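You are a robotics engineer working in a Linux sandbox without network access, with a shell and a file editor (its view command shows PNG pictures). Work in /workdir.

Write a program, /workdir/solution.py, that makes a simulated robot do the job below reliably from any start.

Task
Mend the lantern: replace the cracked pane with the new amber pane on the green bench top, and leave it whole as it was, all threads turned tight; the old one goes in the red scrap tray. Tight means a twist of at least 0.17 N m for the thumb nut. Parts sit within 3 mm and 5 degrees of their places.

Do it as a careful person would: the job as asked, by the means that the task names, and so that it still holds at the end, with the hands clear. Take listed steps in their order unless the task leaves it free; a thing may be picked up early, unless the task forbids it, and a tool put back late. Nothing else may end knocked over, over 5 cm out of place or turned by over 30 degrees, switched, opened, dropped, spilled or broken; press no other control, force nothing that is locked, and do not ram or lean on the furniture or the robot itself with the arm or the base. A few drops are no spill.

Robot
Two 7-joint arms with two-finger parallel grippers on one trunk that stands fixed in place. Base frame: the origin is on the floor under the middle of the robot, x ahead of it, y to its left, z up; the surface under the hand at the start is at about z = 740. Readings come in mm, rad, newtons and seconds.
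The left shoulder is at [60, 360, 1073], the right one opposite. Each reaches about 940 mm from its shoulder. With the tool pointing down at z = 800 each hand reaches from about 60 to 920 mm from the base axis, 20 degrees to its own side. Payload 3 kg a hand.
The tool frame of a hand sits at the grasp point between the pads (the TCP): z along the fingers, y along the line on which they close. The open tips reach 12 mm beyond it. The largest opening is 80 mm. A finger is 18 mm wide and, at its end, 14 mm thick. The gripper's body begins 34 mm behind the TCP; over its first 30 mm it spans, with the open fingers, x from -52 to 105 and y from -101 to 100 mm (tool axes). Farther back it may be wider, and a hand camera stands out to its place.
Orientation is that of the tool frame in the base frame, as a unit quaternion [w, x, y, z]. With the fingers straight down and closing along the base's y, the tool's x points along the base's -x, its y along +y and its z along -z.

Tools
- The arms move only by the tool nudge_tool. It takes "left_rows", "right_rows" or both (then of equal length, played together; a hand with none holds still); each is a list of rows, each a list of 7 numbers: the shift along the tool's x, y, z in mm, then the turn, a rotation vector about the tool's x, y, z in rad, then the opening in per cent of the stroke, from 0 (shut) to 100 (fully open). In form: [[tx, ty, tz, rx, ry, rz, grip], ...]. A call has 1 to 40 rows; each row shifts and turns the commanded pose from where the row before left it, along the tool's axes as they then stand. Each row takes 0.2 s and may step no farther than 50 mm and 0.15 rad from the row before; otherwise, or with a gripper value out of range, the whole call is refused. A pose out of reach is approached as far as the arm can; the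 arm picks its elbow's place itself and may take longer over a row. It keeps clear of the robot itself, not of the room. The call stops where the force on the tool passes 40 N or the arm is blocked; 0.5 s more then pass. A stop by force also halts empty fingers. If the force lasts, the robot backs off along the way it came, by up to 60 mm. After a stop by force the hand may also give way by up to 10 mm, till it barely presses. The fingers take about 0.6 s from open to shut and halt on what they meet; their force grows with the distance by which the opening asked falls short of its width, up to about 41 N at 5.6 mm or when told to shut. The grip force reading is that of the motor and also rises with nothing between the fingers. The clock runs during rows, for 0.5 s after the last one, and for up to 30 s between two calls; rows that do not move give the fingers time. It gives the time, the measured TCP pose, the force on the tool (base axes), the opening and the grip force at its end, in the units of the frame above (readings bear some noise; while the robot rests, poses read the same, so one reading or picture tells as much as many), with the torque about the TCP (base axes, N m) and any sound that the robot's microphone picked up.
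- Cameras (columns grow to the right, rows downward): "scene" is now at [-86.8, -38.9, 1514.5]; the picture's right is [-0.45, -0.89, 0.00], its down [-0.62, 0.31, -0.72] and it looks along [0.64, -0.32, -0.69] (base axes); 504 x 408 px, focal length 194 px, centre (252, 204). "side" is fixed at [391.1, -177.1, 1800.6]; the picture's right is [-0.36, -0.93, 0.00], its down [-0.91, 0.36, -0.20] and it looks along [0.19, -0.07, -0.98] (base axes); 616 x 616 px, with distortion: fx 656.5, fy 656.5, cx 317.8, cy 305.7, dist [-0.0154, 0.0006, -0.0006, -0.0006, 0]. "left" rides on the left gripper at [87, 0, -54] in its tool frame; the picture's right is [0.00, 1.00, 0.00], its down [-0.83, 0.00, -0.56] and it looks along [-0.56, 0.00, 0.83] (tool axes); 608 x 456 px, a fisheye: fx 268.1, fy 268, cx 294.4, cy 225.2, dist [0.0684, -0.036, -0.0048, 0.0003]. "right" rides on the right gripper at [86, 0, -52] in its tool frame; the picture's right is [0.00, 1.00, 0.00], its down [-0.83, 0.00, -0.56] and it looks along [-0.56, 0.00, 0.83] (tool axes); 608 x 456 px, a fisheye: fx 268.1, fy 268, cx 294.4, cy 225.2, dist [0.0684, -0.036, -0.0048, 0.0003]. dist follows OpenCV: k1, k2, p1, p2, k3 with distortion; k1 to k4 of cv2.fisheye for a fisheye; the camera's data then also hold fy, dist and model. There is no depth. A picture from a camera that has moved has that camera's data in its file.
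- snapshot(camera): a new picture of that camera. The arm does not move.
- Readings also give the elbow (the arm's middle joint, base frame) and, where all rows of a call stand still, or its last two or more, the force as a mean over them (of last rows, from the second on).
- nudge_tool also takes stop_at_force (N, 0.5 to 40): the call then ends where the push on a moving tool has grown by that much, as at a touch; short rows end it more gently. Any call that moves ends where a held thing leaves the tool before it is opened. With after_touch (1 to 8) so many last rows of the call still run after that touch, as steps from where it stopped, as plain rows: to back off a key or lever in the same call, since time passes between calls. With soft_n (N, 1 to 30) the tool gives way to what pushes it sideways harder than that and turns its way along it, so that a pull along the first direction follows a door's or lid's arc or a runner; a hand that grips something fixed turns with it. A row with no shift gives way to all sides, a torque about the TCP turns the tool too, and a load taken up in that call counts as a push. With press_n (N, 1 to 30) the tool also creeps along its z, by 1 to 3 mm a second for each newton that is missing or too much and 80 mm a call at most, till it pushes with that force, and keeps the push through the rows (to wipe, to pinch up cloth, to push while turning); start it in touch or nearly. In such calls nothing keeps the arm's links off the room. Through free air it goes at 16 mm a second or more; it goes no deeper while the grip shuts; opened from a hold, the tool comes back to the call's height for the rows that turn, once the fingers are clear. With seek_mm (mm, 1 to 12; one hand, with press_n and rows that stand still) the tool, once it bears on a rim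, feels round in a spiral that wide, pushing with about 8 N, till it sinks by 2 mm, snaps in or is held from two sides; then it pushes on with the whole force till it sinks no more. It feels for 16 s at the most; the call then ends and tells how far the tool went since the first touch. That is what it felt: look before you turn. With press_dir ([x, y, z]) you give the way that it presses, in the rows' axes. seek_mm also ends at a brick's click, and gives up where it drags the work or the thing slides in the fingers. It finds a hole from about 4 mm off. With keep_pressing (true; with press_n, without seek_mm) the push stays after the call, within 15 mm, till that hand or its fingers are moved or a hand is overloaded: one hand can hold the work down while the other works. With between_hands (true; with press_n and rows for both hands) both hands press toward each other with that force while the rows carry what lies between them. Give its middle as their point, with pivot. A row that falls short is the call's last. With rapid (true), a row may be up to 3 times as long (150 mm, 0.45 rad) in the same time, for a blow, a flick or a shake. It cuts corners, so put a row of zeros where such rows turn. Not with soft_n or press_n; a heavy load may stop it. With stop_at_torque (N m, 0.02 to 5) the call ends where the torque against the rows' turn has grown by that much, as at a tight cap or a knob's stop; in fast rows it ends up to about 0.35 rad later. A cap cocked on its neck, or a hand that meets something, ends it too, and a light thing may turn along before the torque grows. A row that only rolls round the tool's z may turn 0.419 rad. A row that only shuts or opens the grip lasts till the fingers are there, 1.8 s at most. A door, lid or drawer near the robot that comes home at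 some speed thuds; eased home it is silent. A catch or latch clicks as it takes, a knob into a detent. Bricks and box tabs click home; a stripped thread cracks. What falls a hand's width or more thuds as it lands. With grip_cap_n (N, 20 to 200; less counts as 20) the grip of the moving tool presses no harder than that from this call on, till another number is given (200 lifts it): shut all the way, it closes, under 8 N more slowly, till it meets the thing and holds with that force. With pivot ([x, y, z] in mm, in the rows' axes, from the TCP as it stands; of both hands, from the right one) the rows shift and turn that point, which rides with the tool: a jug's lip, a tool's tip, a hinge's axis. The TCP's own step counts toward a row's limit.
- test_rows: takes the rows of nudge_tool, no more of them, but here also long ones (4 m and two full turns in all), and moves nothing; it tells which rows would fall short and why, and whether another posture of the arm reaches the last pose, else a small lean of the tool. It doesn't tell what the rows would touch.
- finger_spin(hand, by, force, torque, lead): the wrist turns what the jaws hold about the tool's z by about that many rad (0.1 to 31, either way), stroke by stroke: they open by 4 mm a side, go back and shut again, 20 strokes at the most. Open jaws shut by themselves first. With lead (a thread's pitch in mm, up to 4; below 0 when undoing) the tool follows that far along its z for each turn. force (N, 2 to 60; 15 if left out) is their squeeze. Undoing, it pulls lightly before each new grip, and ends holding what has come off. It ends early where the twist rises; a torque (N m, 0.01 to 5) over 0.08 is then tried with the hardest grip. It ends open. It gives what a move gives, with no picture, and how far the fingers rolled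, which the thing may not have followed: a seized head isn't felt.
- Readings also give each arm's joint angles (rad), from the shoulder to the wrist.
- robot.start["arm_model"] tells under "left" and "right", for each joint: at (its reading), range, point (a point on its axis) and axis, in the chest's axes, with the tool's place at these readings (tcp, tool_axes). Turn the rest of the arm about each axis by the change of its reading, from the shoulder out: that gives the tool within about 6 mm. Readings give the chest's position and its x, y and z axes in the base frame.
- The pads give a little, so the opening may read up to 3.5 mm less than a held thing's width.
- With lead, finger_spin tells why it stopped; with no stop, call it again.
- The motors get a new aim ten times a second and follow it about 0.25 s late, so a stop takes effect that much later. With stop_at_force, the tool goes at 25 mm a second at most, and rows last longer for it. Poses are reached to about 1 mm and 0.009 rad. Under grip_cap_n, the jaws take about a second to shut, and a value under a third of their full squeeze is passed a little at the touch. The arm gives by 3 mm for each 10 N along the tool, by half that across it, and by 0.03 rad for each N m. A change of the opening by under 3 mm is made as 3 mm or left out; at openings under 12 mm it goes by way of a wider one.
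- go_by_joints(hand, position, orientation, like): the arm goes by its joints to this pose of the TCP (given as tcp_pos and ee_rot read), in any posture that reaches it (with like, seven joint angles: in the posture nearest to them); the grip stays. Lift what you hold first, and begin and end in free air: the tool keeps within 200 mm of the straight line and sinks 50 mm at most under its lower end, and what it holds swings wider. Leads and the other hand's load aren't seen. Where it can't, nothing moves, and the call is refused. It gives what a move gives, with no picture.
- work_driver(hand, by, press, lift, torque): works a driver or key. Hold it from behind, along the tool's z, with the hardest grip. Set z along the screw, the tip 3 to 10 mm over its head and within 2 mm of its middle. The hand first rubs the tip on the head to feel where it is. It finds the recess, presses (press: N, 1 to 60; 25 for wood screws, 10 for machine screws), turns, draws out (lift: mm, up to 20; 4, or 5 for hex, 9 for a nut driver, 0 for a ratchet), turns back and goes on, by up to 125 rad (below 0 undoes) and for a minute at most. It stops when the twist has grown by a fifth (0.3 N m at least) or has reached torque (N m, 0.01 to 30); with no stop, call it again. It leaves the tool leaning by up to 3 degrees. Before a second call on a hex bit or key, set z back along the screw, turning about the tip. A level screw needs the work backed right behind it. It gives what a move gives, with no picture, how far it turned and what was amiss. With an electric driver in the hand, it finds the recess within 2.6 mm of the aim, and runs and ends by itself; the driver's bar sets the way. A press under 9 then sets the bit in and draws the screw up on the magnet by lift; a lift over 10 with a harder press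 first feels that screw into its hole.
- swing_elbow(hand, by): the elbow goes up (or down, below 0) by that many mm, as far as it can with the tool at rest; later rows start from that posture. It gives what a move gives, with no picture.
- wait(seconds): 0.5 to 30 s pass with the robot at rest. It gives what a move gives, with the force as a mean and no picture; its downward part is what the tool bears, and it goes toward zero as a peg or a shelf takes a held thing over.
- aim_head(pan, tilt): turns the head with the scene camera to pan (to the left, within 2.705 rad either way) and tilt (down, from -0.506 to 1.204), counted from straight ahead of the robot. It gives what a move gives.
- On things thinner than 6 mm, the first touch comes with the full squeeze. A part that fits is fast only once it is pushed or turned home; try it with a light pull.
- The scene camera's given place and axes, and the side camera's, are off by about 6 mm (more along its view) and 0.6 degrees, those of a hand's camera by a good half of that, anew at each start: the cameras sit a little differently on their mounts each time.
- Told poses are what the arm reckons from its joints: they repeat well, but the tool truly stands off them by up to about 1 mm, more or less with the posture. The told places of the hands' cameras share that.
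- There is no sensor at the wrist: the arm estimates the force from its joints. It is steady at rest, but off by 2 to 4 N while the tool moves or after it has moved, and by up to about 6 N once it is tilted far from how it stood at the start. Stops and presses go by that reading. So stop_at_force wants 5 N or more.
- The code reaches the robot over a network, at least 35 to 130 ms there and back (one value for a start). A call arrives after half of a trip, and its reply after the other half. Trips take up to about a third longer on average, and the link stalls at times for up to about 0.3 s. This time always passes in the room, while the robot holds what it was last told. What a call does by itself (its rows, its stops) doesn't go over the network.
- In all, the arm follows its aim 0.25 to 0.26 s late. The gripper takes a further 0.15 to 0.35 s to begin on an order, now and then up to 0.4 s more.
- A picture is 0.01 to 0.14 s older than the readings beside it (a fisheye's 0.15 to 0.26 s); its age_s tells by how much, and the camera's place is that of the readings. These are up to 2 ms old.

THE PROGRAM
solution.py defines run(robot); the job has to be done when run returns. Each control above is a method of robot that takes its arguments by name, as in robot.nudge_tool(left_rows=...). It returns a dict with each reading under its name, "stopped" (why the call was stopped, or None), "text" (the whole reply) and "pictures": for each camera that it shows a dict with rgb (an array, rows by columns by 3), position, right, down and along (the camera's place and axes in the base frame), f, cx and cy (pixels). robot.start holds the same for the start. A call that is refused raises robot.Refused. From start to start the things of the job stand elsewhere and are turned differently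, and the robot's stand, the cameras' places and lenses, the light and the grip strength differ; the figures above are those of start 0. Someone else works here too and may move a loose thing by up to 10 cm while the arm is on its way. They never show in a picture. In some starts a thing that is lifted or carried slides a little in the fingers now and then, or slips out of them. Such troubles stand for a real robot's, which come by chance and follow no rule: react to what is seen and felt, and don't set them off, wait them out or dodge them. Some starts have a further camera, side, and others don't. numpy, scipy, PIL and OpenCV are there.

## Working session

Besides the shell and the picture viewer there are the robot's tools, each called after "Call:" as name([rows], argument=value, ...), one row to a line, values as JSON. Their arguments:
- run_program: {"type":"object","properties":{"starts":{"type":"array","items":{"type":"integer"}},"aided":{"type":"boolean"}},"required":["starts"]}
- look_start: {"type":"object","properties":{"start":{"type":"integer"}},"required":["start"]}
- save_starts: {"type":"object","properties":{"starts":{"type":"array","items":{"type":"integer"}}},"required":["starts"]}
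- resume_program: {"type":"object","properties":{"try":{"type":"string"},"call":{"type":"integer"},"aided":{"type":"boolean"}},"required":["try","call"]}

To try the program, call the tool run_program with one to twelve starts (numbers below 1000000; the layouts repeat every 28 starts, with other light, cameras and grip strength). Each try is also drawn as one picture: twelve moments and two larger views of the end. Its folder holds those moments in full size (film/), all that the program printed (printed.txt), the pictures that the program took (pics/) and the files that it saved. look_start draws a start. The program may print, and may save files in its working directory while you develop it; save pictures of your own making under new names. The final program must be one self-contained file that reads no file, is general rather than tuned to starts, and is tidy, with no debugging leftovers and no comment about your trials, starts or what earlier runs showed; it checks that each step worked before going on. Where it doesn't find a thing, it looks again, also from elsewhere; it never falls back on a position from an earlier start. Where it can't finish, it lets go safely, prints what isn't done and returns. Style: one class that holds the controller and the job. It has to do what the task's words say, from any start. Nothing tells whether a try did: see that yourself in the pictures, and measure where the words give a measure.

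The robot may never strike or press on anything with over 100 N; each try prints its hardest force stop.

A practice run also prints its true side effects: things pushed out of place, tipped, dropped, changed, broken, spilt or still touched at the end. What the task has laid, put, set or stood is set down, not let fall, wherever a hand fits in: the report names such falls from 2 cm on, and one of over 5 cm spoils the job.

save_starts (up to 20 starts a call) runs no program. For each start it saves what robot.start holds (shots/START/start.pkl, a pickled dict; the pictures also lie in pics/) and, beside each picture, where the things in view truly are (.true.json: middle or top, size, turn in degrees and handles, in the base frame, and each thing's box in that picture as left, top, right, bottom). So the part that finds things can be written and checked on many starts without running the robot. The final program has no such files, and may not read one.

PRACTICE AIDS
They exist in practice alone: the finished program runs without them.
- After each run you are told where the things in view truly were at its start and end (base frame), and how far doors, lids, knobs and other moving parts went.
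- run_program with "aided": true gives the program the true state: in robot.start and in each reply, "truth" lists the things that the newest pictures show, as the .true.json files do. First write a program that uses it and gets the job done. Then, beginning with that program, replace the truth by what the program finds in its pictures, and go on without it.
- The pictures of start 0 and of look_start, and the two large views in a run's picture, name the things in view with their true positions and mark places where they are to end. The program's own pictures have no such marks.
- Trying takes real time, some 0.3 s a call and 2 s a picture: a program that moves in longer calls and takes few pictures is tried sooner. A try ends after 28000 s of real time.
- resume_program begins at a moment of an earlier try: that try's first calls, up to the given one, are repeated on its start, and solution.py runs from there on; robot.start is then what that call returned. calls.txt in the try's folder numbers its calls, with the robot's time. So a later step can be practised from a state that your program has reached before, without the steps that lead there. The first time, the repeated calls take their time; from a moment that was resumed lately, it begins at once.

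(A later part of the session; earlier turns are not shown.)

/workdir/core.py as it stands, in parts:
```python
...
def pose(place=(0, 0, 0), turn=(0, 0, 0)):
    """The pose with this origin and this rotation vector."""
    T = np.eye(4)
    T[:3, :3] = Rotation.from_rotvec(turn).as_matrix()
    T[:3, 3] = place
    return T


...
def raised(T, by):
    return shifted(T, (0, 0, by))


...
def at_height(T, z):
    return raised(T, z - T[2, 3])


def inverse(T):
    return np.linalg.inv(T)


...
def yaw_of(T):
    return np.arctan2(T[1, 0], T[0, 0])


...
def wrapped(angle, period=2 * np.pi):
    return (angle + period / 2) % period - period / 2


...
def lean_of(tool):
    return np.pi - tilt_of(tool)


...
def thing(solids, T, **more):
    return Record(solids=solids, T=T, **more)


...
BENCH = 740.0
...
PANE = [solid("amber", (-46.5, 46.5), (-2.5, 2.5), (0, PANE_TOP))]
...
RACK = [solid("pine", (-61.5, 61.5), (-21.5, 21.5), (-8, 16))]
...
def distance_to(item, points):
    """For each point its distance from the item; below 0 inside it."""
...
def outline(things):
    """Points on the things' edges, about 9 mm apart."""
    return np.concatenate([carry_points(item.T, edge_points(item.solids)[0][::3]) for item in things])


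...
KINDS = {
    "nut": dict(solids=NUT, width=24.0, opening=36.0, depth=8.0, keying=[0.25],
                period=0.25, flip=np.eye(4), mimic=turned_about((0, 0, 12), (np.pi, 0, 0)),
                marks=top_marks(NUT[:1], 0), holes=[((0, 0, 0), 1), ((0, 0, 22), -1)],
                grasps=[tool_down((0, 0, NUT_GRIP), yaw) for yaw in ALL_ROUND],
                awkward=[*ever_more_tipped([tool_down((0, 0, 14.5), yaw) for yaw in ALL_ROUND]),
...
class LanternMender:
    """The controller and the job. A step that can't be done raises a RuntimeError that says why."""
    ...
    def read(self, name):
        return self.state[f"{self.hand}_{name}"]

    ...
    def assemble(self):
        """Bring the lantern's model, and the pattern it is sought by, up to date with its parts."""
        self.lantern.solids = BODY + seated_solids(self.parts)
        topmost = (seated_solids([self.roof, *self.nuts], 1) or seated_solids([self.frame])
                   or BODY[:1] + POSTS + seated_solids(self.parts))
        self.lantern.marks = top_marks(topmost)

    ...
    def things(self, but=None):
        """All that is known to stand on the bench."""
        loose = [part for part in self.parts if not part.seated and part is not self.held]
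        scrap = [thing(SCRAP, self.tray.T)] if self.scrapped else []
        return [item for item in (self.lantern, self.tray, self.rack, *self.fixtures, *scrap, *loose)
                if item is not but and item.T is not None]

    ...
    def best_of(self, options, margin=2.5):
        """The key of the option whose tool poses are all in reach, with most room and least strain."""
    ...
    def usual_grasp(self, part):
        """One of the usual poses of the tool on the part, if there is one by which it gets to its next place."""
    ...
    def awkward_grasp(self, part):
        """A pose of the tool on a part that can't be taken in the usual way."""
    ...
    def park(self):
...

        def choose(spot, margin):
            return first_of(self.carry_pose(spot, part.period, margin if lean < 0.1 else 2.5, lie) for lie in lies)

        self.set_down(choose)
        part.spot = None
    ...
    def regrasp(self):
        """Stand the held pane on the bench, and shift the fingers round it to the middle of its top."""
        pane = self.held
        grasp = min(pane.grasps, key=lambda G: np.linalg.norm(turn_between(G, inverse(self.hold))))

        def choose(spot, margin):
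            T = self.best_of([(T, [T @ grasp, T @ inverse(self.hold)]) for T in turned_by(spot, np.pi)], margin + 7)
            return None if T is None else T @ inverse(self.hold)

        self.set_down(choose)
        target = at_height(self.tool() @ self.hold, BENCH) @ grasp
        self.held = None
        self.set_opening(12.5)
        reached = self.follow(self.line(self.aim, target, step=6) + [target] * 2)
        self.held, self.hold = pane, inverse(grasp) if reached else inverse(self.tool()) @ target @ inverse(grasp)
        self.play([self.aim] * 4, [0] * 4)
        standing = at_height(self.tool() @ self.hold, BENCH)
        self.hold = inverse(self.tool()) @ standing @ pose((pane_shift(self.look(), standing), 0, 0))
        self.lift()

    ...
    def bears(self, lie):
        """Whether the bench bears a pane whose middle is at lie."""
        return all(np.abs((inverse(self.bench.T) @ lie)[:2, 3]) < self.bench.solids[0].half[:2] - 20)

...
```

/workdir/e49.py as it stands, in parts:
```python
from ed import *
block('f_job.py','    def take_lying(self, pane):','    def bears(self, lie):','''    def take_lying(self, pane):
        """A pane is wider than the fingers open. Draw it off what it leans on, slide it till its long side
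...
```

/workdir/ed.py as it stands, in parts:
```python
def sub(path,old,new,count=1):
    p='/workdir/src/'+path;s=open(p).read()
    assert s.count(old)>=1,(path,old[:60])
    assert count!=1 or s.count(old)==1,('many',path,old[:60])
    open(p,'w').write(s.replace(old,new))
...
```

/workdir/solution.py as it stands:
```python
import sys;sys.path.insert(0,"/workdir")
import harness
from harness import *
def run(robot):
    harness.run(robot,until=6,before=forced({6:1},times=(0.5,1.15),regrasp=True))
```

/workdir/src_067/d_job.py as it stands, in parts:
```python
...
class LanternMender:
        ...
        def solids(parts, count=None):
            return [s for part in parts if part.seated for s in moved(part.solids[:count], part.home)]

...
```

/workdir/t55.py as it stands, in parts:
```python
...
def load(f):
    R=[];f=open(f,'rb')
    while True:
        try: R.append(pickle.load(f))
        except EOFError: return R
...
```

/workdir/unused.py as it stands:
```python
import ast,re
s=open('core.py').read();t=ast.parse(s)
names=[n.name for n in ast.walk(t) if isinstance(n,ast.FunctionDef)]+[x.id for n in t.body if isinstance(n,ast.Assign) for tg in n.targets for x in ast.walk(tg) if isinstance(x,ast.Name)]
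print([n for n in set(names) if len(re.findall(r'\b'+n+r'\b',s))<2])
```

Call:
run_program(starts=[325,326,332,334,340,344,345,346,347,348,349], aided=true)

```text
start 325: the program ran to its end; ended at 839 s after 389 calls; force stops 0; side effects: none; picture: runs/105_start325/film.png
truly, at the start (base frame, mm): white lantern middle [658.0, 233.0, 807.0], turned 29.0 degrees; amber pane middle [633.0, 278.0, 795.0], turned 29.0 degrees; amber pane middle [612.0, 208.0, 795.0], turned 119.0 degrees; amber pane middle [866.0, 81.0, 791.0], turned -45.0 degrees; lantern frame middle [658.0, 233.0, 847.0], turned 29.0 degrees; lantern roof middle [658.0, 233.0, 878.0], turned 29.0 degrees; thumb nut middle [637.0, 162.0, 871.0], turned 29.0 degrees; thumb nut middle [678.0, 303.0, 871.0], turned 29.0 degrees; red scrap tray top [768.0, 6.0, 744.0], turned -135.0 degrees; leaflet middle [643.0, 506.0, 885.0], turned -43.0 degrees
truly, at the end (base frame, mm): white lantern middle [658.0, 232.0, 807.0], turned 30.0 degrees; amber pane middle [631.0, 276.0, 795.0], turned 30.0 degrees; amber pane middle [613.0, 206.0, 795.0], turned 120.0 degrees; amber pane middle [703.0, 259.0, 795.0], turned 121.0 degrees; amber pane middle [684.0, 187.0, 795.0], turned 31.0 degrees; lantern frame middle [410.0, 481.0, 747.0], turned 45.0 degrees; lantern roof middle [538.0, 353.0, 764.0], turned 30.0 degrees; thumb nut middle [536.0, 164.0, 751.0], turned -166.0 degrees; thumb nut middle [506.0, 224.0, 751.0], turned 144.0 degrees; cracked pane middle [768.0, 4.0, 746.0], turned -45.0 degrees; red scrap tray top [768.0, 6.0, 744.0], turned -135.0 degrees; red scrap tray middle [768.0, 6.0, 752.0], turned -135.0 degrees; leaflet middle [643.0, 506.0, 885.0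], turned -43.0 degrees
The lantern is mended.

start 326: the program ran to its end; ended at 614 s after 278 calls; force stops 0; side effects: none; picture: runs/105_start326/film.png
truly, at the start (base frame, mm): white lantern middle [634.0, 257.0, 807.0], turned -36.0 degrees; amber pane middle [592.0, 288.0, 795.0], turned 54.0 degrees; amber pane middle [676.0, 226.0, 795.0], turned 54.0 degrees; amber pane middle [902.0, -25.0, 791.0], turned -45.0 degrees; lantern frame middle [634.0, 257.0, 847.0], turned -36.0 degrees; lantern roof middle [634.0, 257.0, 878.0], turned -36.0 degrees; thumb nut middle [561.0, 246.0, 871.0], turned -36.0 degrees; thumb nut middle [707.0, 268.0, 871.0], turned -36.0 degrees; cracked pane middle [603.0, 215.0, 795.0], turned -36.0 degrees; red scrap tray top [711.0, 24.0, 744.0], turned 119.0 degrees; leaflet middle [748.0, 407.0, 885.0], turned -42.0 degrees; red scrap tray middle [711.0, 24.0, 752.0], turned 119.0 degrees
truly, at the end (base frame, mm): white lantern middle [634.0, 257.0, 807.0], turned -35.0 degrees; amber pane middle [665.0, 299.0, 795.0], turned -36.0 degrees; amber pane middle [592.0, 287.0, 795.0], turned 54.0 degrees; amber pane middle [677.0, 226.0, 795.0], turned 55.0 degrees; amber pane middle [604.0, 214.0, 795.0], turned -36.0 degrees; lantern frame middle [403.0, 248.0, 747.0], turned -45.0 degrees; lantern roof middle [498.0, 392.0, 764.0], turned 45.0 degrees; thumb nut middle [483.0, 153.0, 751.0], turned 100.0 degrees; thumb nut middle [546.0, 152.0, 751.0], turned 150.0 degrees; cracked pane middle [708.0, 20.0, 746.0], turned -46.0 degrees; red scrap tray top [709.0, 22.0, 744.0], turned 119.0 degrees; leaflet middle [748.0, 407.0, 885.0], turned -42.0 degrees; red scrap tray middle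 [709.0, 22.0, 752.0], turned 119.0 degrees
The lantern is mended.

start 332: the program ran to its end; ended at 553 s after 263 calls; force stops 0; side effects: none; picture: runs/105_start332/film.png
truly, at the start (base frame, mm): white lantern middle [707.0, 69.0, 807.0], turned -74.0 degrees; amber pane middle [693.0, 119.0, 795.0], turned 16.0 degrees; amber pane middle [722.0, 19.0, 795.0], turned 16.0 degrees; amber pane middle [902.0, -25.0, 791.0], turned -45.0 degrees; lantern frame middle [707.0, 69.0, 847.0], turned -74.0 degrees; lantern roof middle [707.0, 69.0, 878.0], turned -74.0 degrees; thumb nut middle [643.0, 105.0, 871.0], turned -74.0 degrees; thumb nut middle [772.0, 34.0, 871.0], turned -74.0 degrees; cracked pane middle [657.0, 55.0, 795.0], turned -74.0 degrees; red scrap tray top [813.0, -134.0, 744.0], turned -45.0 degrees; leaflet middle [741.0, 317.0, 885.0], turned -51.0 degrees; red scrap tray middle [813.0, -134.0, 752.0], turned -45.0 degrees; light switch rocker middle [555.0, 697.0, 1193.0], turned to 7.0 degrees (shut -7.0, open 7.0)
truly, at the end (base frame, mm): white lantern middle [709.0, 70.0, 807.0], turned -74.0 degrees; amber pane middle [759.0, 84.0, 795.0], turned -74.0 degrees; amber pane middle [693.0, 120.0, 795.0], turned 17.0 degrees; amber pane middle [723.0, 19.0, 795.0], turned 16.0 degrees; amber pane middle [659.0, 55.0, 795.0], turned -73.0 degrees; lantern frame middle [476.0, 349.0, 747.0], turned -60.0 degrees; lantern roof middle [572.0, 205.0, 764.0], turned -150.0 degrees; thumb nut middle [588.0, -19.0, 751.0], turned 86.0 degrees; thumb nut middle [571.0, 46.0, 751.0], turned 102.0 degrees; cracked pane middle [813.0, -133.0, 746.0], turned -120.0 degrees; red scrap tray top [813.0, -134.0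, 744.0], turned -45.0 degrees; leaflet middle [741.0, 317.0, 885.0], turned -51.0 degrees; red scrap tray middle [813.0, -134.0, 752.0], turned -45.0 degrees
truly, parts that move: light switch rocker turns from -7 (shut) to 7 (open) degrees: 7 at the start, 7 to 7 on the way, 7 at the end
The lantern is mended.

start 334: the program ran to its end; ended at 765 s after 348 calls; force stops 0; side effects: none; picture: runs/105_start334/film.png
truly, at the start (base frame, mm): white lantern middle [591.0, 123.0, 807.0], turned -80.0 degrees; amber pane middle [582.0, 175.0, 795.0], turned 10.0 degrees; amber pane middle [599.0, 72.0, 795.0], turned 10.0 degrees; amber pane middle [866.0, -60.0, 791.0], turned -45.0 degrees; lantern frame middle [591.0, 123.0, 847.0], turned -80.0 degrees; lantern roof middle [591.0, 123.0, 878.0], turned -80.0 degrees; thumb nut middle [531.0, 166.0, 871.0], turned -80.0 degrees; thumb nut middle [650.0, 81.0, 871.0], turned -80.0 degrees; cracked pane middle [539.0, 115.0, 795.0], turned -80.0 degrees; red scrap tray top [718.0, -108.0, 744.0], turned 179.0 degrees; leaflet middle [667.0, 392.0, 885.0], turned -49.0 degrees; light switch rocker middle [520.0, 662.0, 1193.0], turned to 7.0 degrees (shut -7.0, open 7.0); red scrap tray middle [718.0, -108.0, 752.0], turned 179.0 degrees
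truly, at the end (base frame, mm): white lantern middle [590.0, 125.0, 807.0], turned -80.0 degrees; amber pane middle [642.0, 134.0, 795.0], turned -80.0 degrees; amber pane middle [581.0, 176.0, 795.0], turned 10.0 degrees; amber pane middle [600.0, 73.0, 795.0], turned 10.0 degrees; amber pane middle [716.0, 160.0, 742.0], turned 41.0 degrees; lantern frame middle [503.0, 307.0, 747.0], turned -45.0 degrees; lantern roof middle [374.0, 195.0, 764.0], turned -135.0 degrees; thumb nut middle [471.0, 36.0, 751.0], turned 140.0 degrees; thumb nut middle [455.0, 99.0, 751.0], turned 79.0 degrees; cracked pane middle [714.0, -109.0, 746.0], turned -76.0 degrees; red scrap tray top [718.0, -108.0, 744.0], turned 179.0 degrees; leaflet middle [667.0, 392.0, 885.0], turned -49.0 degrees
truly, parts that move: light switch rocker turns from -7 (shut) to 7 (open) degrees: 7 at the start, 7 to 7 on the way, 7 at the end
Stopped: the new pane lies where the fingers can't get at it. Not done: put in the new pane.

start 340: the program ran to its end; ended at 860 s after 412 calls; force stops 0; side effects: none; picture: runs/105_start340/film.png
truly, at the start (base frame, mm): white lantern middle [613.0, 298.0, 807.0], turned -113.0 degrees; amber pane middle [593.0, 250.0, 795.0], turned -23.0 degrees; amber pane middle [866.0, 81.0, 791.0], turned -45.0 degrees; lantern frame middle [613.0, 298.0, 847.0], turned -113.0 degrees; lantern roof middle [613.0, 298.0, 878.0], turned -113.0 degrees; thumb nut middle [585.0, 366.0, 871.0], turned -113.0 degrees; thumb nut middle [641.0, 230.0, 871.0], turned -113.0 degrees; cracked pane middle [565.0, 318.0, 795.0], turned -113.0 degrees; red scrap tray top [742.0, 50.0, 744.0], turned -133.0 degrees; leaflet middle [742.0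, 419.0, 885.0], turned -46.0 degrees; red scrap tray middle [742.0, 50.0, 752.0], turned -133.0 degrees
truly, at the end (base frame, mm): white lantern middle [614.0, 300.0, 807.0], turned -113.0 degrees; amber pane middle [662.0, 279.0, 795.0], turned -113.0 degrees; amber pane middle [635.0, 347.0, 795.0], turned -23.0 degrees; amber pane middle [594.0, 251.0, 795.0], turned -23.0 degrees; amber pane middle [566.0, 320.0, 795.0], turned 67.0 degrees; lantern frame middle [414.0, 291.0, 747.0], turned -135.0 degrees; lantern roof middle [493.0, 435.0, 764.0], turned -135.0 degrees; thumb nut middle [606.0, 146.0, 751.0], turned 63.0 degrees; thumb nut middle [542.0, 178.0, 751.0], turned 90.0 degrees; cracked pane middle [743.0, 50.0, 746.0], turned -28.0 degrees; red scrap tray top [742.0, 50.0, 744.0], turned -133.0 degrees; leaflet middle [742.0, 419.0, 885.0], turned -46.0 degrees; red scrap tray middle [742.0, 50.0, 752.0], turned -133.0 degrees
The lantern is mended.

start 344: the program ran to its end; ended at 726 s after 342 calls; force stops 0; side effects: none; picture: runs/105_start344/film.png
truly, at the start (base frame, mm): white lantern middle [569.0, 240.0, 807.0], turned -90.0 degrees; amber pane middle [569.0, 188.0, 795.0], turned 0.0 degrees; amber pane middle [866.0, 11.0, 791.0], turned -45.0 degrees; lantern frame middle [569.0, 240.0, 847.0], turned -90.0 degrees; lantern roof middle [569.0, 240.0, 878.0], turned -90.0 degrees; thumb nut middle [517.0, 293.0, 871.0], turned -90.0 degrees; thumb nut middle [621.0, 188.0, 871.0], turned -90.0 degrees; cracked pane middle [517.0, 241.0, 795.0], turned -90.0 degrees; red scrap tray top [699.0, -25.0, 744.0], turned -135.0 degrees; leaflet middle [711.0, 419.0, 885.0], turned -38.0 degrees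; red scrap tray middle [699.0, -25.0, 752.0], turned -135.0 degrees
truly, at the end (base frame, mm): white lantern middle [568.0, 241.0, 807.0], turned -90.0 degrees; amber pane middle [620.0, 242.0, 795.0], turned -90.0 degrees; amber pane middle [568.0, 293.0, 795.0], turned 0.0 degrees; amber pane middle [568.0, 189.0, 795.0], turned 0.0 degrees; amber pane middle [516.0, 241.0, 795.0], turned -90.0 degrees; lantern frame middle [433.0, 409.0, 747.0], turned 0.0 degrees; lantern roof middle [417.0, 249.0, 764.0], turned -90.0 degrees; thumb nut middle [577.0, 88.0, 751.0], turned 111.0 degrees; thumb nut middle [515.0, 103.0, 751.0], turned 107.0 degrees; cracked pane middle [700.0, -24.0, 746.0], turned -30.0 degrees; red scrap tray top [699.0, -25.0, 744.0], turned -135.0 degrees; leaflet middle [711.0, 419.0, 885.0], turned -38.0 degrees; red scrap tray middle [699.0, -25.0, 752.0], turned -135.0 degrees
The lantern is mended.

start 345: the program ran to its end; ended at 866 s after 417 calls; force stops 0; side effects: none; picture: runs/105_start345/film.png
truly, at the start (base frame, mm): white lantern middle [669.0, 48.0, 807.0], turned -33.0 degrees; amber pane middle [626.0, 76.0, 795.0], turned 57.0 degrees; amber pane middle [866.0, -60.0, 791.0], turned -45.0 degrees; lantern frame middle [669.0, 48.0, 847.0], turned -33.0 degrees; lantern roof middle [669.0, 48.0, 878.0], turned -33.0 degrees; thumb nut middle [597.0, 33.0, 871.0], turned -33.0 degrees; thumb nut middle [741.0, 63.0, 871.0], turned -33.0 degrees; cracked pane middle [641.0, 4.0, 795.0], turned -33.0 degrees; red scrap tray top [778.0, -170.0, 744.0], turned -45.0 degrees; leaflet middle [670.0, 388.0, 885.0], turned -48.0 degrees; light switch rocker middle [520.0, 662.0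, 1193.0], turned to 7.0 degrees (shut -7.0, open 7.0)
truly, at the end (base frame, mm): white lantern middle [669.0, 47.0, 807.0], turned -32.0 degrees; amber pane middle [696.0, 91.0, 795.0], turned -32.0 degrees; amber pane middle [625.0, 74.0, 795.0], turned 58.0 degrees; amber pane middle [713.0, 19.0, 795.0], turned 58.0 degrees; amber pane middle [641.0, 3.0, 795.0], turned 148.0 degrees; lantern frame middle [373.0, 233.0, 747.0], turned -30.0 degrees; lantern roof middle [453.0, 391.0, 764.0], turned 45.0 degrees; thumb nut middle [645.0, 216.0, 751.0], turned 179.0 degrees; thumb nut middle [518.0, -9.0, 751.0], turned 112.0 degrees; cracked pane middle [778.0, -168.0, 746.0], turned -120.0 degrees; red scrap tray top [778.0, -170.0, 744.0], turned -45.0 degrees; red scrap tray middle [778.0, -170.0, 752.0], turned -45.0 degrees; leaflet middle [670.0, 388.0, 885.0], turned -48.0 degrees
truly, parts that move: light switch rocker turns from -7 (shut) to 7 (open) degrees: 7 at the start, 7 to 7 on the way, 7 at the end
The lantern is mended.

start 346: the program ran to its end; ended at 1076 s after 498 calls; force stops 0; side effects: none; picture: runs/105_start346/film.png
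truly, at the start (base frame, mm): white lantern middle [616.0, 270.0, 807.0], turned -9.0 degrees; amber pane middle [565.0, 278.0, 795.0], turned 81.0 degrees; amber pane middle [866.0, 11.0, 791.0], turned -45.0 degrees; lantern frame middle [616.0, 270.0, 847.0], turned -9.0 degrees; lantern roof middle [616.0, 270.0, 878.0], turned -9.0 degrees; thumb nut middle [556.0, 227.0, 871.0], turned -9.0 degrees; thumb nut middle [676.0, 313.0, 871.0], turned -9.0 degrees; cracked pane middle [608.0, 219.0, 795.0], turned -9.0 degrees; red scrap tray top [772.0, -61.0, 744.0], turned 120.0 degrees; leaflet middle [700.0, 452.0, 885.0], turned -44.0 degrees
truly, at the end (base frame, mm): 
The lantern is mended.

start 347: the program ran to its end; ended at 461 s after 209 calls; force stops 0; side effects: none; picture: runs/105_start347/film.png
truly, at the start (base frame, mm): white lantern middle [668.0, 91.0, 807.0], turned -89.0 degrees; amber pane middle [666.0, 143.0, 795.0], turned 1.0 degrees; amber pane middle [669.0, 39.0, 795.0], turned 1.0 degrees; amber pane middle [866.0, 11.0, 791.0], turned -45.0 degrees; lantern frame middle [668.0, 91.0, 847.0], turned -89.0 degrees; lantern roof middle [668.0, 91.0, 878.0], turned -89.0 degrees; thumb nut middle [614.0, 142.0, 871.0], turned -89.0 degrees; thumb nut middle [721.0, 40.0, 871.0], turned -89.0 degrees; cracked pane middle [615.0, 90.0, 795.0], turned -89.0 degrees; red scrap tray top [778.0, -99.0, 744.0], turned -45.0 degrees; leaflet middle [697.0, 407.0, 885.0], turned -52.0 degrees; red scrap tray middle [778.0, -99.0, 752.0], turned -45.0 degrees
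truly, at the end (base frame, mm): white lantern middle [668.0, 91.0, 807.0], turned -90.0 degrees; amber pane middle [720.0, 91.0, 795.0], turned -90.0 degrees; amber pane middle [668.0, 143.0, 795.0], turned 0.0 degrees; amber pane middle [668.0, 39.0, 795.0], turned 0.0 degrees; amber pane middle [616.0, 91.0, 795.0], turned -90.0 degrees; lantern frame middle [484.0, 356.0, 747.0], turned -90.0 degrees; lantern roof middle [500.0, 179.0, 764.0], turned -90.0 degrees; thumb nut middle [627.0, 227.0, 751.0], turned -32.0 degrees; thumb nut middle [532.0, 66.0, 751.0], turned 71.0 degrees; cracked pane middle [787.0, -98.0, 746.0], turned -75.0 degrees; red scrap tray top [778.0, -99.0, 744.0], turned -45.0 degrees; red scrap tray middle [778.0, -99.0, 752.0], turned -45.0 degrees; leaflet middle [697.0, 407.0, 885.0], turned -52.0 degrees
The lantern is mended.

start 348: the program ran to its end; ended at 760 s after 373 calls; force stops 0; side effects: none; picture: runs/105_start348/film.png
truly, at the start (base frame, mm): white lantern middle [594.0, 235.0, 807.0], turned -45.0 degrees; amber pane middle [557.0, 272.0, 795.0], turned 45.0 degrees; amber pane middle [866.0, 81.0, 791.0], turned -45.0 degrees; lantern frame middle [594.0, 235.0, 847.0], turned -45.0 degrees; lantern roof middle [594.0, 235.0, 878.0], turned -45.0 degrees; thumb nut middle [520.0, 235.0, 871.0], turned -45.0 degrees; thumb nut middle [667.0, 235.0, 871.0], turned -45.0 degrees; cracked pane middle [557.0, 198.0, 795.0], turned -45.0 degrees; red scrap tray top [733.0, 30.0, 744.0], turned -41.0 degrees; leaflet middle [679.0, 485.0, 885.0], turned -59.0 degrees; red scrap tray middle [733.0, 30.0, 752.0], turned -41.0 degrees
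truly, at the end (base frame, mm): white lantern middle [594.0, 235.0, 807.0], turned -45.0 degrees; amber pane middle [631.0, 272.0, 795.0], turned -45.0 degrees; amber pane middle [557.0, 272.0, 795.0], turned 45.0 degrees; amber pane middle [631.0, 198.0, 795.0], turned 45.0 degrees; amber pane middle [557.0, 197.0, 795.0], turned 135.0 degrees; lantern frame middle [458.0, 498.0, 747.0], turned 45.0 degrees; lantern roof middle [409.0, 307.0, 764.0], turned -45.0 degrees; thumb nut middle [521.0, 356.0, 751.0], turned 49.0 degrees; thumb nut middle [473.0, 162.0, 751.0], turned 145.0 degrees; cracked pane middle [729.0, 24.0, 746.0], turned -25.0 degrees; red scrap tray top [731.0, 25.0, 744.0], turned -40.0 degrees; red scrap tray middle [731.0, 25.0, 752.0], turned -40.0 degrees; leaflet middle [679.0, 485.0, 885.0], turned -59.0 degrees
The lantern is mended.

start 349: the program ran to its end; ended at 487 s after 210 calls; force stops 0; side effects: ln pane4 on the floor; picture: runs/105_start349/film.png
truly, at the start (base frame, mm): white lantern middle [635.0, 135.0, 807.0], turned -54.0 degrees; amber pane middle [605.0, 177.0, 795.0], turned 36.0 degrees; amber pane middle [666.0, 93.0, 795.0], turned 36.0 degrees; amber pane middle [866.0, -60.0, 791.0], turned -45.0 degrees; lantern frame middle [635.0, 135.0, 847.0], turned -54.0 degrees; lantern roof middle [635.0, 135.0, 878.0], turned -54.0 degrees; thumb nut middle [563.0, 146.0, 871.0], turned -54.0 degrees; thumb nut middle [708.0, 123.0, 871.0], turned -54.0 degrees; cracked pane middle [593.0, 104.0, 795.0], turned -54.0 degrees; red scrap tray top [778.0, -170.0, 744.0], turned -45.0 degrees; leaflet middle [666.0, 402.0, 885.0], turned -40.0 degrees; red scrap tray middle [778.0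, -170.0, 752.0], turned -45.0 degrees
truly, at the end (base frame, mm): white lantern middle [635.0, 134.0, 807.0], turned -54.0 degrees; amber pane middle [678.0, 165.0, 795.0], turned -54.0 degrees; amber pane middle [605.0, 177.0, 795.0], turned 36.0 degrees; amber pane middle [667.0, 93.0, 795.0], turned 36.0 degrees; amber pane middle [461.0, 27.0, 2.0], turned -60.0 degrees; lantern frame middle [530.0, 288.0, 747.0], turned 44.0 degrees; lantern roof middle [387.0, 191.0, 764.0], turned -45.0 degrees; thumb nut middle [483.0, 94.0, 751.0], turned 92.0 degrees; thumb nut middle [531.0, 46.0, 751.0], turned 133.0 degrees; cracked pane middle [776.0, -168.0, 746.0], turned -120.0 degrees; red scrap tray top [778.0, -170.0, 744.0], turned -45.0 degrees; leaflet middle [666.0, 402.0, 885.0], turned -40.0 degrees
Stopped: the new pane can't be found. Not done: put in the new pane.
```

```bash
cd /workdir && for s in 325 326 332 334 340 344 345 346 347 348 349; do echo "--- $s"; sed -n '/== step 6/,$p' runs/105_start$s/log.txt | grep "FORCED\|MADE\|EXC\|> draw_off\|> scoop\|> park\|SITS pane 1v\|== end" | sed 's/best n\/a //; s/, (\[[^]]*746.0\], [-0-9.]*, 90)//; s/seated0 //' | cut -c1-130; done
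```

```text
--- 325
  FORCED drop pane (585.0,96.8,855.1 yaw-165.2 tilt0.1)
EXC Astray('the new pane forced') put_on fetch pick_up regrasp lift lift move play lose
    MADE pane 4 [578.6, 133.4, 753.4] yaw27 tilt74 TRUE [([580.0, 133.0, 754.0], 26.0, 74)]
 > draw_off the new pane 
    MADE pane 4 [571.3, 119.1, 741.2] yaw26 tilt90 TRUE [([572.0, 119.0, 742.0], 26.0, 90)]
    MADE nut 4 [535.4, 163.5, 751.0] yaw100 tilt0 TRUE [([536.0, 164.0, 751.0], -166.0, 0), ([506.0, 224.0, 751.0], 144.0, 0)]
    MADE pane 4 [536.5, 69.1, 741.3] yaw-40 tilt90 TRUE [([537.0, 69.0, 742.0], -40.0, 90)]
    MADE nut 4 [534.7, 164.3, 751.0] yaw-92 tilt0 TRUE [([536.0, 164.0, 751.0], -166.0, 0), ([506.0, 224.0, 751.0], 144.0, 0)]
 > scoop the new pane 
    SITS pane 1v 0.73 n32
== end call 389 t 839 real 988 cpu 96
--- 326
  FORCED drop pane (578.4,104.6,854.9 yaw-150.1 tilt0.2)
EXC Astray('the new pane forced') put_on fetch pick_up regrasp lift lift move play lose
    MADE pane 4 [578.8, 104.4, 783.5] yaw-150 tilt0 TRUE [([580.0, 105.0, 783.0], 30.0, 0)]
    SITS pane 1v 0.80 n48
== end call 278 t 614 real 741 cpu 55
--- 332
  FORCED drop pane (395.3,205.7,854.0 yaw135.0 tilt0.3)
EXC Astray('the new pane forced') put_on fetch pick_up regrasp lift lift move play lose
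    MADE pane 4 [367.8, 175.6, 741.0] yaw-45 tilt90 TRUE [([367.0, 175.0, 742.0], 135.0, 90)]
    MADE pane 4 [362.4, 176.7, 740.7] yaw-45 tilt90 TRUE [([362.0, 176.0, 742.0], 135.0, 90)]
 > scoop the new pane 
    SITS pane 1v 0.50 n22
== end call 263 t 553 real 706 cpu 46
--- 334
  FORCED drop pane (583.1,-44.7,854.7 yaw-104.7 tilt0.6)
EXC Astray('the new pane forced') put_on fetch pick_up regrasp lift lift move play lose
    MADE pane 4 [594.3, -54.8, 753.3] yaw86 tilt73 TRUE [([595.0, -54.0, 755.0], 86.0, 72)]
 > draw_off the new pane 
  FORCED drop nut (535.8,-29.0,795.7 yaw127.1 tilt0.3)
EXC Astray('a thumb nut forced') put_on fetch pick_up take_lying draw_off slide pick_up lift lift move play lose
    MADE nut 4 [534.8, -28.8, 751.0] yaw169 tilt0 TRUE [([536.0, -28.0, 751.0], 109.0, 0), ([455.0, 99.0, 751.0], 79.0, 0)]
 > draw_off the new pane 
 > park
    MADE pane 4 [557.3, -55.6, 740.9] yaw-92 tilt89 TRUE [([558.0, -55.0, 742.0], 88.0, 90)]
    MADE pane 4 [534.2, -70.5, 740.9] yaw-47 tilt90 TRUE [([535.0, -70.0, 742.0], 133.0, 90)]
 > scoop the new pane 
EXC Astray('the new pane slipped out of the fingers') put_on fetch pick_up regrasp lift lift move play play lose
    MADE pane 4 [715.3, 158.7, 741.3] yaw-140 tilt89 TRUE [([716.0, 160.0, 742.0], 41.0, 90)]
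EXC RuntimeError("the new pane lies where the fingers can't get at it") put_on fetch pick_up take_lying slide
== end call 348 t 765 real 794 cpu 85
--- 340
  FORCED drop pane (493.8,194.5,854.2 yaw-135.0 tilt0.4)
EXC Astray('the new pane forced') put_on fetch pick_up regrasp lift lift move play lose
    MADE pane 4 [513.8, 174.7, 758.0] yaw64 tilt68 TRUE [([513.0, 174.0, 759.0], 64.0, 68)]
 > draw_off the new pane 
    MADE pane 4 [500.1, 180.6, 754.3] yaw-114 tilt72 TRUE [([500.0, 180.0, 755.0], 66.0, 73)]
    MADE nut 4 [542.1, 179.3, 751.0] yaw-51 tilt0 TRUE [([606.0, 146.0, 751.0], 63.0, 0), ([542.0, 178.0, 751.0], 90.0, 0)]
 > draw_off the new pane 
    MADE pane 4 [478.7, 169.9, 741.7] yaw-108 tilt90 TRUE [([478.0, 169.0, 742.0], 72.0, 90)]
    MADE nut 4 [541.7, 179.0, 751.0] yaw-48 tilt0 TRUE [([606.0, 146.0, 751.0], 63.0, 0), ([542.0, 178.0, 751.0], 90.0, 0)]
    MADE pane 4 [454.1, 152.2, 740.8] yaw-64 tilt89 TRUE [([454.0, 152.0, 742.0], 116.0, 90)]
    MADE nut 4 [542.1, 178.9, 751.0] yaw-31 tilt0 TRUE [([606.0, 146.0, 751.0], 63.0, 0), ([542.0, 178.0, 751.0], 90.0, 0)]
    MADE pane 4 [453.2, 151.9, 741.1] yaw-48 tilt90 TRUE [([453.0, 151.0, 742.0], 132.0, 90)]
 > scoop the new pane 
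    SITS pane 1v 0.93 n41
== end call 412 t 860 real 864 cpu 101
--- 344
  FORCED drop pane (464.4,136.9,854.5 yaw-165.1 tilt0.2)
EXC Astray('the new pane forced') put_on fetch pick_up regrasp lift lift move play lose
    MADE pane 4 [473.5, 100.7, 755.0] yaw-153 tilt89 TRUE [([474.0, 99.0, 756.0], 27.0, 90)]
 > draw_off the new pane 
    MADE pane 4 [448.8, 94.2, 741.5] yaw-157 tilt89 TRUE [([450.0, 93.0, 742.0], 23.0, 90)]
    MADE nut 4 [513.5, 104.6, 751.0] yaw-39 tilt0 TRUE [([577.0, 88.0, 751.0], 111.0, 0), ([515.0, 103.0, 751.0], 107.0, 0)]
    MADE pane 4 [430.0, 103.2, 741.2] yaw-34 tilt89 TRUE [([431.0, 102.0, 742.0], -34.0, 90)]
    MADE pane 4 [428.6, 104.5, 741.1] yaw-43 tilt90 TRUE [([430.0, 104.0, 742.0], -44.0, 90)]
 > scoop the new pane 
    SITS pane 1v 0.53 n24
== end call 342 t 726 real 836 cpu 103
--- 345
  FORCED drop pane (549.6,263.7,847.1 yaw134.8 tilt0.4)
EXC Astray('the new pane forced') put_on fetch pick_up regrasp lift lift move play lose
    MADE pane 4 [512.0, 245.8, 745.0] yaw150 tilt85 TRUE [([512.0, 246.0, 746.0], 149.0, 85)]
  FORCED drop roof (517.5,135.9,818.5 yaw149.7 tilt0.3)
EXC Astray('the roof forced') put_on fetch pick_up take_lying slide pick_up lift lift move play lose
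    MADE roof 4 [517.3, 135.4, 764.0] yaw150 tilt0 TRUE [([517.0, 136.0, 764.0], -30.0, 0)]
 > park
    MADE pane 4 [423.4, 64.8, 741.3] yaw-45 tilt90 TRUE [([423.0, 65.0, 742.0], 135.0, 90)]
    MADE roof 4 False TRUE [([453.0, 391.0, 764.0], 45.0, 0)]
    MADE roof 4 False TRUE [([453.0, 391.0, 764.0], 45.0, 0)]
    MADE roof 4 [453.2, 391.0, 764.0] yaw-135 tilt0 TRUE [([453.0, 391.0, 764.0], 45.0, 0)]
    MADE frame 4 [373.2, 232.4, 747.0] yaw150 tilt0 TRUE [([373.0, 233.0, 747.0], -30.0, 0)]
    MADE pane 4 [412.4, 54.9, 741.6] yaw135 tilt90 TRUE [([412.0, 55.0, 742.0], 135.0, 90)]
 > scoop the new pane 
    SITS pane 1v 0.37 n17
== end call 417 t 866 real 1019 cpu 108
--- 346
  FORCED drop pane (480.5,454.5,846.3 yaw-90.0 tilt0.2)
EXC Astray('the new pane forced') put_on fetch pick_up regrasp lift lift move play lose
    MADE pane 4 [509.3, 451.7, 753.1] yaw-101 tilt74 TRUE [([509.0, 451.0, 755.0], 79.0, 73)]
 > draw_off the new pane 
    MADE pane 4 [494.9, 453.2, 741.6] yaw76 tilt90 TRUE [([495.0, 452.0, 742.0], 76.0, 90)]
    MADE nut 4 [546.8, 422.7, 751.0] yaw73 tilt0 TRUE [([547.0, 422.0, 751.0], -162.0, 0), ([481.0, 182.0, 751.0], 114.0, 0)]
  FORCED drop nut (481.0,183.2,791.0 yaw171.7 tilt0.5)
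EXC Astray('a thumb nut forced') put_on fetch pick_up take_lying slide pick_up lift lift move play lose
    MADE nut 4 [481.2, 182.5, 751.0] yaw-78 tilt0 TRUE [([547.0, 422.0, 751.0], -162.0, 0), ([481.0, 182.0, 751.0], 114.0, 0)]
 > park
  FORCED drop roof (432.2,294.3,818.7 yaw180.0 tilt0.2)
EXC Astray('the roof forced') put_on fetch pick_up take_lying slide pick_up lift lift move play lose
    MADE roof 4 [433.4, 294.2, 764.0] yaw180 tilt0 TRUE [([433.0, 294.0, 764.0], 0.0, 0)]
 > park
    MADE pane 4 [365.8, 162.2, 741.4] yaw-46 tilt90 TRUE [([365.0, 162.0, 742.0], 134.0, 90)]
    MADE nut 4 [546.7, 422.4, 751.0] yaw-110 tilt0 TRUE [([547.0, 422.0, 751.0], -162.0, 0), ([704.0, 132.0, 751.0], 113.0, 0)]
 > scoop the new pane 
    SITS pane 1v 0.53 n31
== end call 498 t 1076 real 1125 cpu 170
--- 347
  FORCED drop pane (532.0,18.5,855.1 yaw150.3 tilt0.2)
EXC Astray('the new pane forced') put_on fetch pick_up regrasp lift lift move play lose
    MADE pane 4 [530.7, 17.9, 783.5] yaw-30 tilt0 TRUE [([531.0, 18.0, 783.0], -30.0, 0)]
    SITS pane 1v 0.61 n27
== end call 209 t 461 real 589 cpu 45
--- 348
  FORCED drop pane (601.8,83.2,847.2 yaw-120.3 tilt0.2)
EXC Astray('the new pane forced') put_on fetch pick_up regrasp lift lift move play lose
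    MADE pane 4 [609.6, 74.1, 754.5] yaw-127 tilt72 TRUE [([609.0, 74.0, 756.0], 53.0, 72)]
 > draw_off the new pane 
    MADE pane 4 [599.5, 73.3, 741.7] yaw-131 tilt90 TRUE [([599.0, 74.0, 742.0], 49.0, 90)]
    MADE pane 4 [550.5, 55.6, 741.1] yaw129 tilt89 TRUE [([550.0, 56.0, 742.0], 129.0, 90)]
    MADE pane 4 [550.9, 55.5, 741.0] yaw135 tilt90 TRUE [([551.0, 56.0, 742.0], 135.0, 90)]
 > scoop the new pane 
    SITS pane 1v 0.21 n12
== end call 373 t 759 real 892 cpu 83
--- 349
  FORCED drop pane (499.7,-1.2,855.1 yaw134.8 tilt0.1)
EXC Astray('the new pane forced') put_on fetch pick_up regrasp lift lift move play lose
== end call 210 t 487 real 564 cpu 39
```

```bash
cd /workdir && cat t72.py | cut -c1-220
```

```text
from t70 import *
import core
rng=np.random.default_rng(0)
class Done(Exception): pass
tot=[0,0,0,0]
for L in sorted(seen):
    m=mk(seen[L]);p=m.new_pane
    if p.seated or p.T is None or m.hand=="right": continue
    p.solids=PANE;m.held=p;m.hold=inverse(p.grasps[0]);out=[]
    spot=first_of(s for s in m.bare_spots(p,14,m.leeway+2) if m.carry_pose(s,np.pi,25) is not None)
    if spot is None: spot=first_of(s for s in m.bare_spots(p,4,m.leeway+2) if m.carry_pose(s,np.pi,15) is not None)
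    m.held=None;bare=m.bare.copy();t0=time.time()
    for k in range(6):
        for _ in range(300):
            T=spot@upright(*rng.normal(0,8+_/6,2),0,np.pi*(k%2)+rng.normal(0,.2))@pose((0,0,2.5),(np.pi/2,0,0));p.T=T;p.fallen=True
            lie=upright(*carry_points(T,PANE[0].middle),0)
            if m.bears(lie) and min(distance_to(i,outline([p])).min() for i in m.things(but=p))>0 and min(distance_to(p,outline([i])).min() for i in m.things(but=p))>0: break
        m.bare=bare.copy();met=[]
        m.pick_up=lambda q:met.append(q.kind[0]);m.park=lambda:None
        def travel(g): raise Done
        m.travel=travel
        try: m.take_lying(p)
        except Done: out.append(''.join(met) or '+');tot[0 if not met else 1 if set(met)=={'n'} else 2]+=1
        except RuntimeError as e: out.append('X');tot[3]+=1
    print(L,m.hand,(inverse(m.bench.T)@spot)[:2,3],out,round((time.time()-t0)/6,1),flush=True)
print(tot)
```

```bash
cd /workdir && cat t70.py | cut -c1-200 | head -30; cat > t74.py <<'EOF'
import sys,glob,pickle,time
from harness import *
import core
class R:
    Refused=Exception
def mk(f):
    ck=pickle.load(open(f,'rb'));m=LanternMender.__new__(LanternMender);m.__dict__.update(ck['vars']);vars(m).setdefault('scrapped',False)
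    m.robot=R();m.robot.start=ck['start'];m.can_follow=lambda g:True
    for p in m.parts:
        s=p.solids;vars(p).update(KINDS[p.kind]);p.solids=PANE+RACK if len(s)>len(p.solids) else p.solids
    return m
class Done(Exception): pass
if __name__=='__main__':
  for d in sorted(glob.glob('runs/105_*')):
    import re
    # first ck6 is overwritten by recoveries: use ck5 state, with the old pane gone
    m=mk(d+'/ck5.pkl');m.old_pane.seated=False;m.old_pane.T=None;m.assemble();p=m.new_pane
    G=m.usual_grasp(p)
    if G is not None: print(d,'usual');continue
    G=m.awkward_grasp(p);m.held=p;m.hold=inverse(G);p.solids=PANE;m.aim=raised(p.T@G,100);m.opening=0
    def travel(g):
        raise Done(g)
    m.travel=travel;t=time.time()
    try: m.regrasp()
    except Done as e:
        T=e.args[0]@m.hold;B=inverse(m.bench.T)@T
        print(d,f'lean {lean_of(m.hold):.2f}',T[:2,3].round(),'bench',B[:2,3].round(),round(np.degrees(wrapped(yaw_of(B),np.pi))),m.bench.solids[0].half[:2].round(),'room',round(min(distance_to(i,outline([thing(PANE,at_height(T,BENCH))])).min() for i in m.things())),f'{time.time()-t:.1f}s')
    except RuntimeError as e: print(d,e)
EOF
python t74.py; cat > e50.py <<'EOF'
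from ed import *
sub('f_job.py','''        """Stand the held pane on the bench, and shift the fingers round it to the middle of its top."""
''','''        """Stand the held pane on the bench, and shift the fingers round it to the middle of its top.
        While there is a choice of places, it is one from which it couldn't topple over the bench's edge."""
''')
sub('f_job.py','''        def choose(spot, margin):
            T = self.best_of([(T, [T @ grasp''','''        def choose(spot, margin):
            if margin > 10 and not all(self.bears(spot @ pose((0, aside, 0))) for aside in (-55, 55)):
                return None
            T = self.best_of([(T, [T @ grasp''')
EOF
python e50.py; ./build.sh; python t74.py
```

```text
import sys,pickle,time,glob,numpy as np
sys.path.insert(0,'/workdir')
from core import *
np.set_printoptions(suppress=True,precision=1,linewidth=200)
def mk(ck):
    v=pickle.load(open(ck,'rb'))['vars'];m=LanternMender.__new__(LanternMender);m.__dict__.update(v)
    for p in m.parts: s=p.solids;vars(p).update(KINDS[p.kind]);vars(p).setdefault('misses',[]);p.solids=s
    m.can_follow=lambda T:True
    return m
seen={}
for f in sorted(glob.glob('runs/0[6789]*_start*/ck6.pkl')):
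    s=int(f.split('start')[1].split('/')[0])
    if s not in (291,320): seen[s%28]=f
if __name__=='__main__':
  tiles=[]
  for L in sorted(seen):
    m=mk(seen[L]);b=m.bench;h=b.solids[0].half;F=b.T@pose((0,-h[1],0));n=F[:3,1]
    print(L,m.hand,seen[L][5:18],'half',h[:2],'yaw',round(np.degrees(yaw_of(b.T)),1),'edge dist',round(F[:3,3]@n,1),'x range',F[:3,3]@F[:3,0]+np.array([-h[0],h[0]]),'awk',m.new_pane.T is not None and 
    im=np.zeros((130,260,3),np.uint8);Bi=inverse(b.T)
    def px(P): q=carry_points(Bi,P);return np.int32(np.c_[130+q[:,0]/4,65-q[:,1]/4])
    for p in px(m.cells[m.bare>0]): cv2.circle(im,tuple(map(int,p)),0,(60,110,60))
    for t in m.things()+[b]:
        cv2.polylines(im,[cv2.convexHull(px(outline([t])))],True,(255,255,255) if t is not b else (0,0,255))
    cv2.putText(im,str(L),(2,12),0,0.45,(0,255,255));tiles.append(im)
  cv2.imwrite('my/v.png',np.vstack([np.hstack(tiles[i:i+4]) for i in range(0,28,4)]))
runs/105_start325 lean 0.30 [585.  97.] bench [  27. -191.] 60 [472. 267.] room 29 0.5s
runs/105_start326 lean 0.70 [546.  56.] bench [ -79. -204.] -15 [473. 275.] room 45 0.3s
runs/105_start332 lean 0.70 [396. 206.] bench [-283. -201.] 0 [467. 267.] room 74 0.7s
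runs/105_start334 lean 0.55 [582. -45.] bench [  22. -196.] -60 [474. 269.] room 35 3.0s
runs/105_start340 lean 0.25 [493. 195.] bench [-113. -190.] 90 [470. 268.] room 31 0.5s
runs/105_start344 lean 0.40 [464. 137.] bench [-137. -199.] 60 [471. 268.] room 21 3.4s
runs/105_start345 lean 0.55 [549. 264.] bench [-216.    1.] 0 [466. 265.] room 49 1.1s
runs/105_start346 lean 0.45 [481. 454.] bench [-354.   40.] -45 [470. 269.] room 49 1.3s
runs/105_start347 lean 0.35 [531.  19.] bench [  -6. -235.] 15 [467. 267.] room 28 1.5s
runs/105_start348 lean 0.30 [602.  83.] bench [  42. -193.] -75 [471. 269.] room 30 2.4s
runs/105_start349 lean 0.50 [500.  -1.] bench [ -66. -222.] 0 [466. 265.] room 42 0.3s
runs/105_start325 lean 0.30 [585.  97.] bench [  27. -191.] 60 [472. 267.] room 29 0.5s
runs/105_start326 lean 0.70 [578. 104.] bench [ -91. -148.] -90 [473. 275.] room 43 0.5s
runs/105_start332 lean 0.70 [380. 238.] bench [-317. -190.] -15 [467. 267.] room 73 0.5s
runs/105_start334 lean 0.55 [582. -45.] bench [  22. -196.] -60 [474. 269.] room 35 2.9s
runs/105_start340 lean 0.25 [493. 195.] bench [-113. -190.] 90 [470. 268.] room 31 0.5s
runs/105_start344 lean 0.40 [464. 137.] bench [-137. -199.] 60 [471. 268.] room 21 3.4s
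runs/105_start345 lean 0.55 [549. 264.] bench [-216.    1.] 0 [466. 265.] room 49 1.1s
runs/105_start346 lean 0.45 [481. 454.] bench [-354.   40.] -45 [470. 269.] room 49 1.4s
runs/105_start347 lean 0.35 [611. 291.] bench [-141.   14.] -75 [467. 267.] room 24 1.8s
runs/105_start348 lean 0.30 [602.  83.] bench [  42. -193.] -75 [471. 269.] room 30 1.8s
runs/105_start349 lean 0.50 [548.  -1.] bench [ -33. -188.] 60 [466. 265.] room 36 0.2s
```

```bash
cd /workdir && python unused.py; awk 'length>120' core.py; sed -n 1,20p core.py; grep -n "open(\|pickle\|truth\|print(" core.py; cp -r src src_106; cp core.py solution.py; cp core.py cand_106.py; python -c "import ast,sys;ast.parse(open('solution.py').read())"; python -m pyflakes solution.py 2>&1 | head
```

```text
['__init__']
"""Mend the lantern: take it apart, swap the cracked pane and put it together again.

One arm does the work and looks with its own camera. Parts are found by their colours and then
placed exactly by fitting the edges of a small solid model to the pictures. Lengths are in mm,
angles in rad, and a pose is a 4 x 4 matrix in the base frame.
"""
from contextlib import suppress
from itertools import product, takewhile
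from types import SimpleNamespace as Record

import cv2
import numpy as np
from scipy.ndimage import gaussian_filter
from scipy.optimize import differential_evolution
from scipy.spatial.transform import Rotation

# ---------------------------------------------------------------------------------- poses

UP = np.array([0.0, 0.0, 1.0])

598:def footprint(item, corner):
1354:            cv2.fillConvexPoly(free, footprint(item, self.cells[0, 0]), 0)
1361:            cv2.fillConvexPoly(shape, footprint(thing(part.solids, upright(0, 0, 0, yaw)), -24 * CELL), 1)
1618:            cv2.fillConvexPoly(self.bare, footprint(thing(PANE, T @ inverse(lie) @ pane.T), self.cells[0, 0]), 0)
1865:            print(f"The arm stays where it is: {trouble}.")
1873:                print(f"Stopped: {trouble}. Not done: {', '.join(name for name, _ in steps[number:])}.")
1876:        print("The lantern is mended.")
python3.13: No module named pyflakes
```

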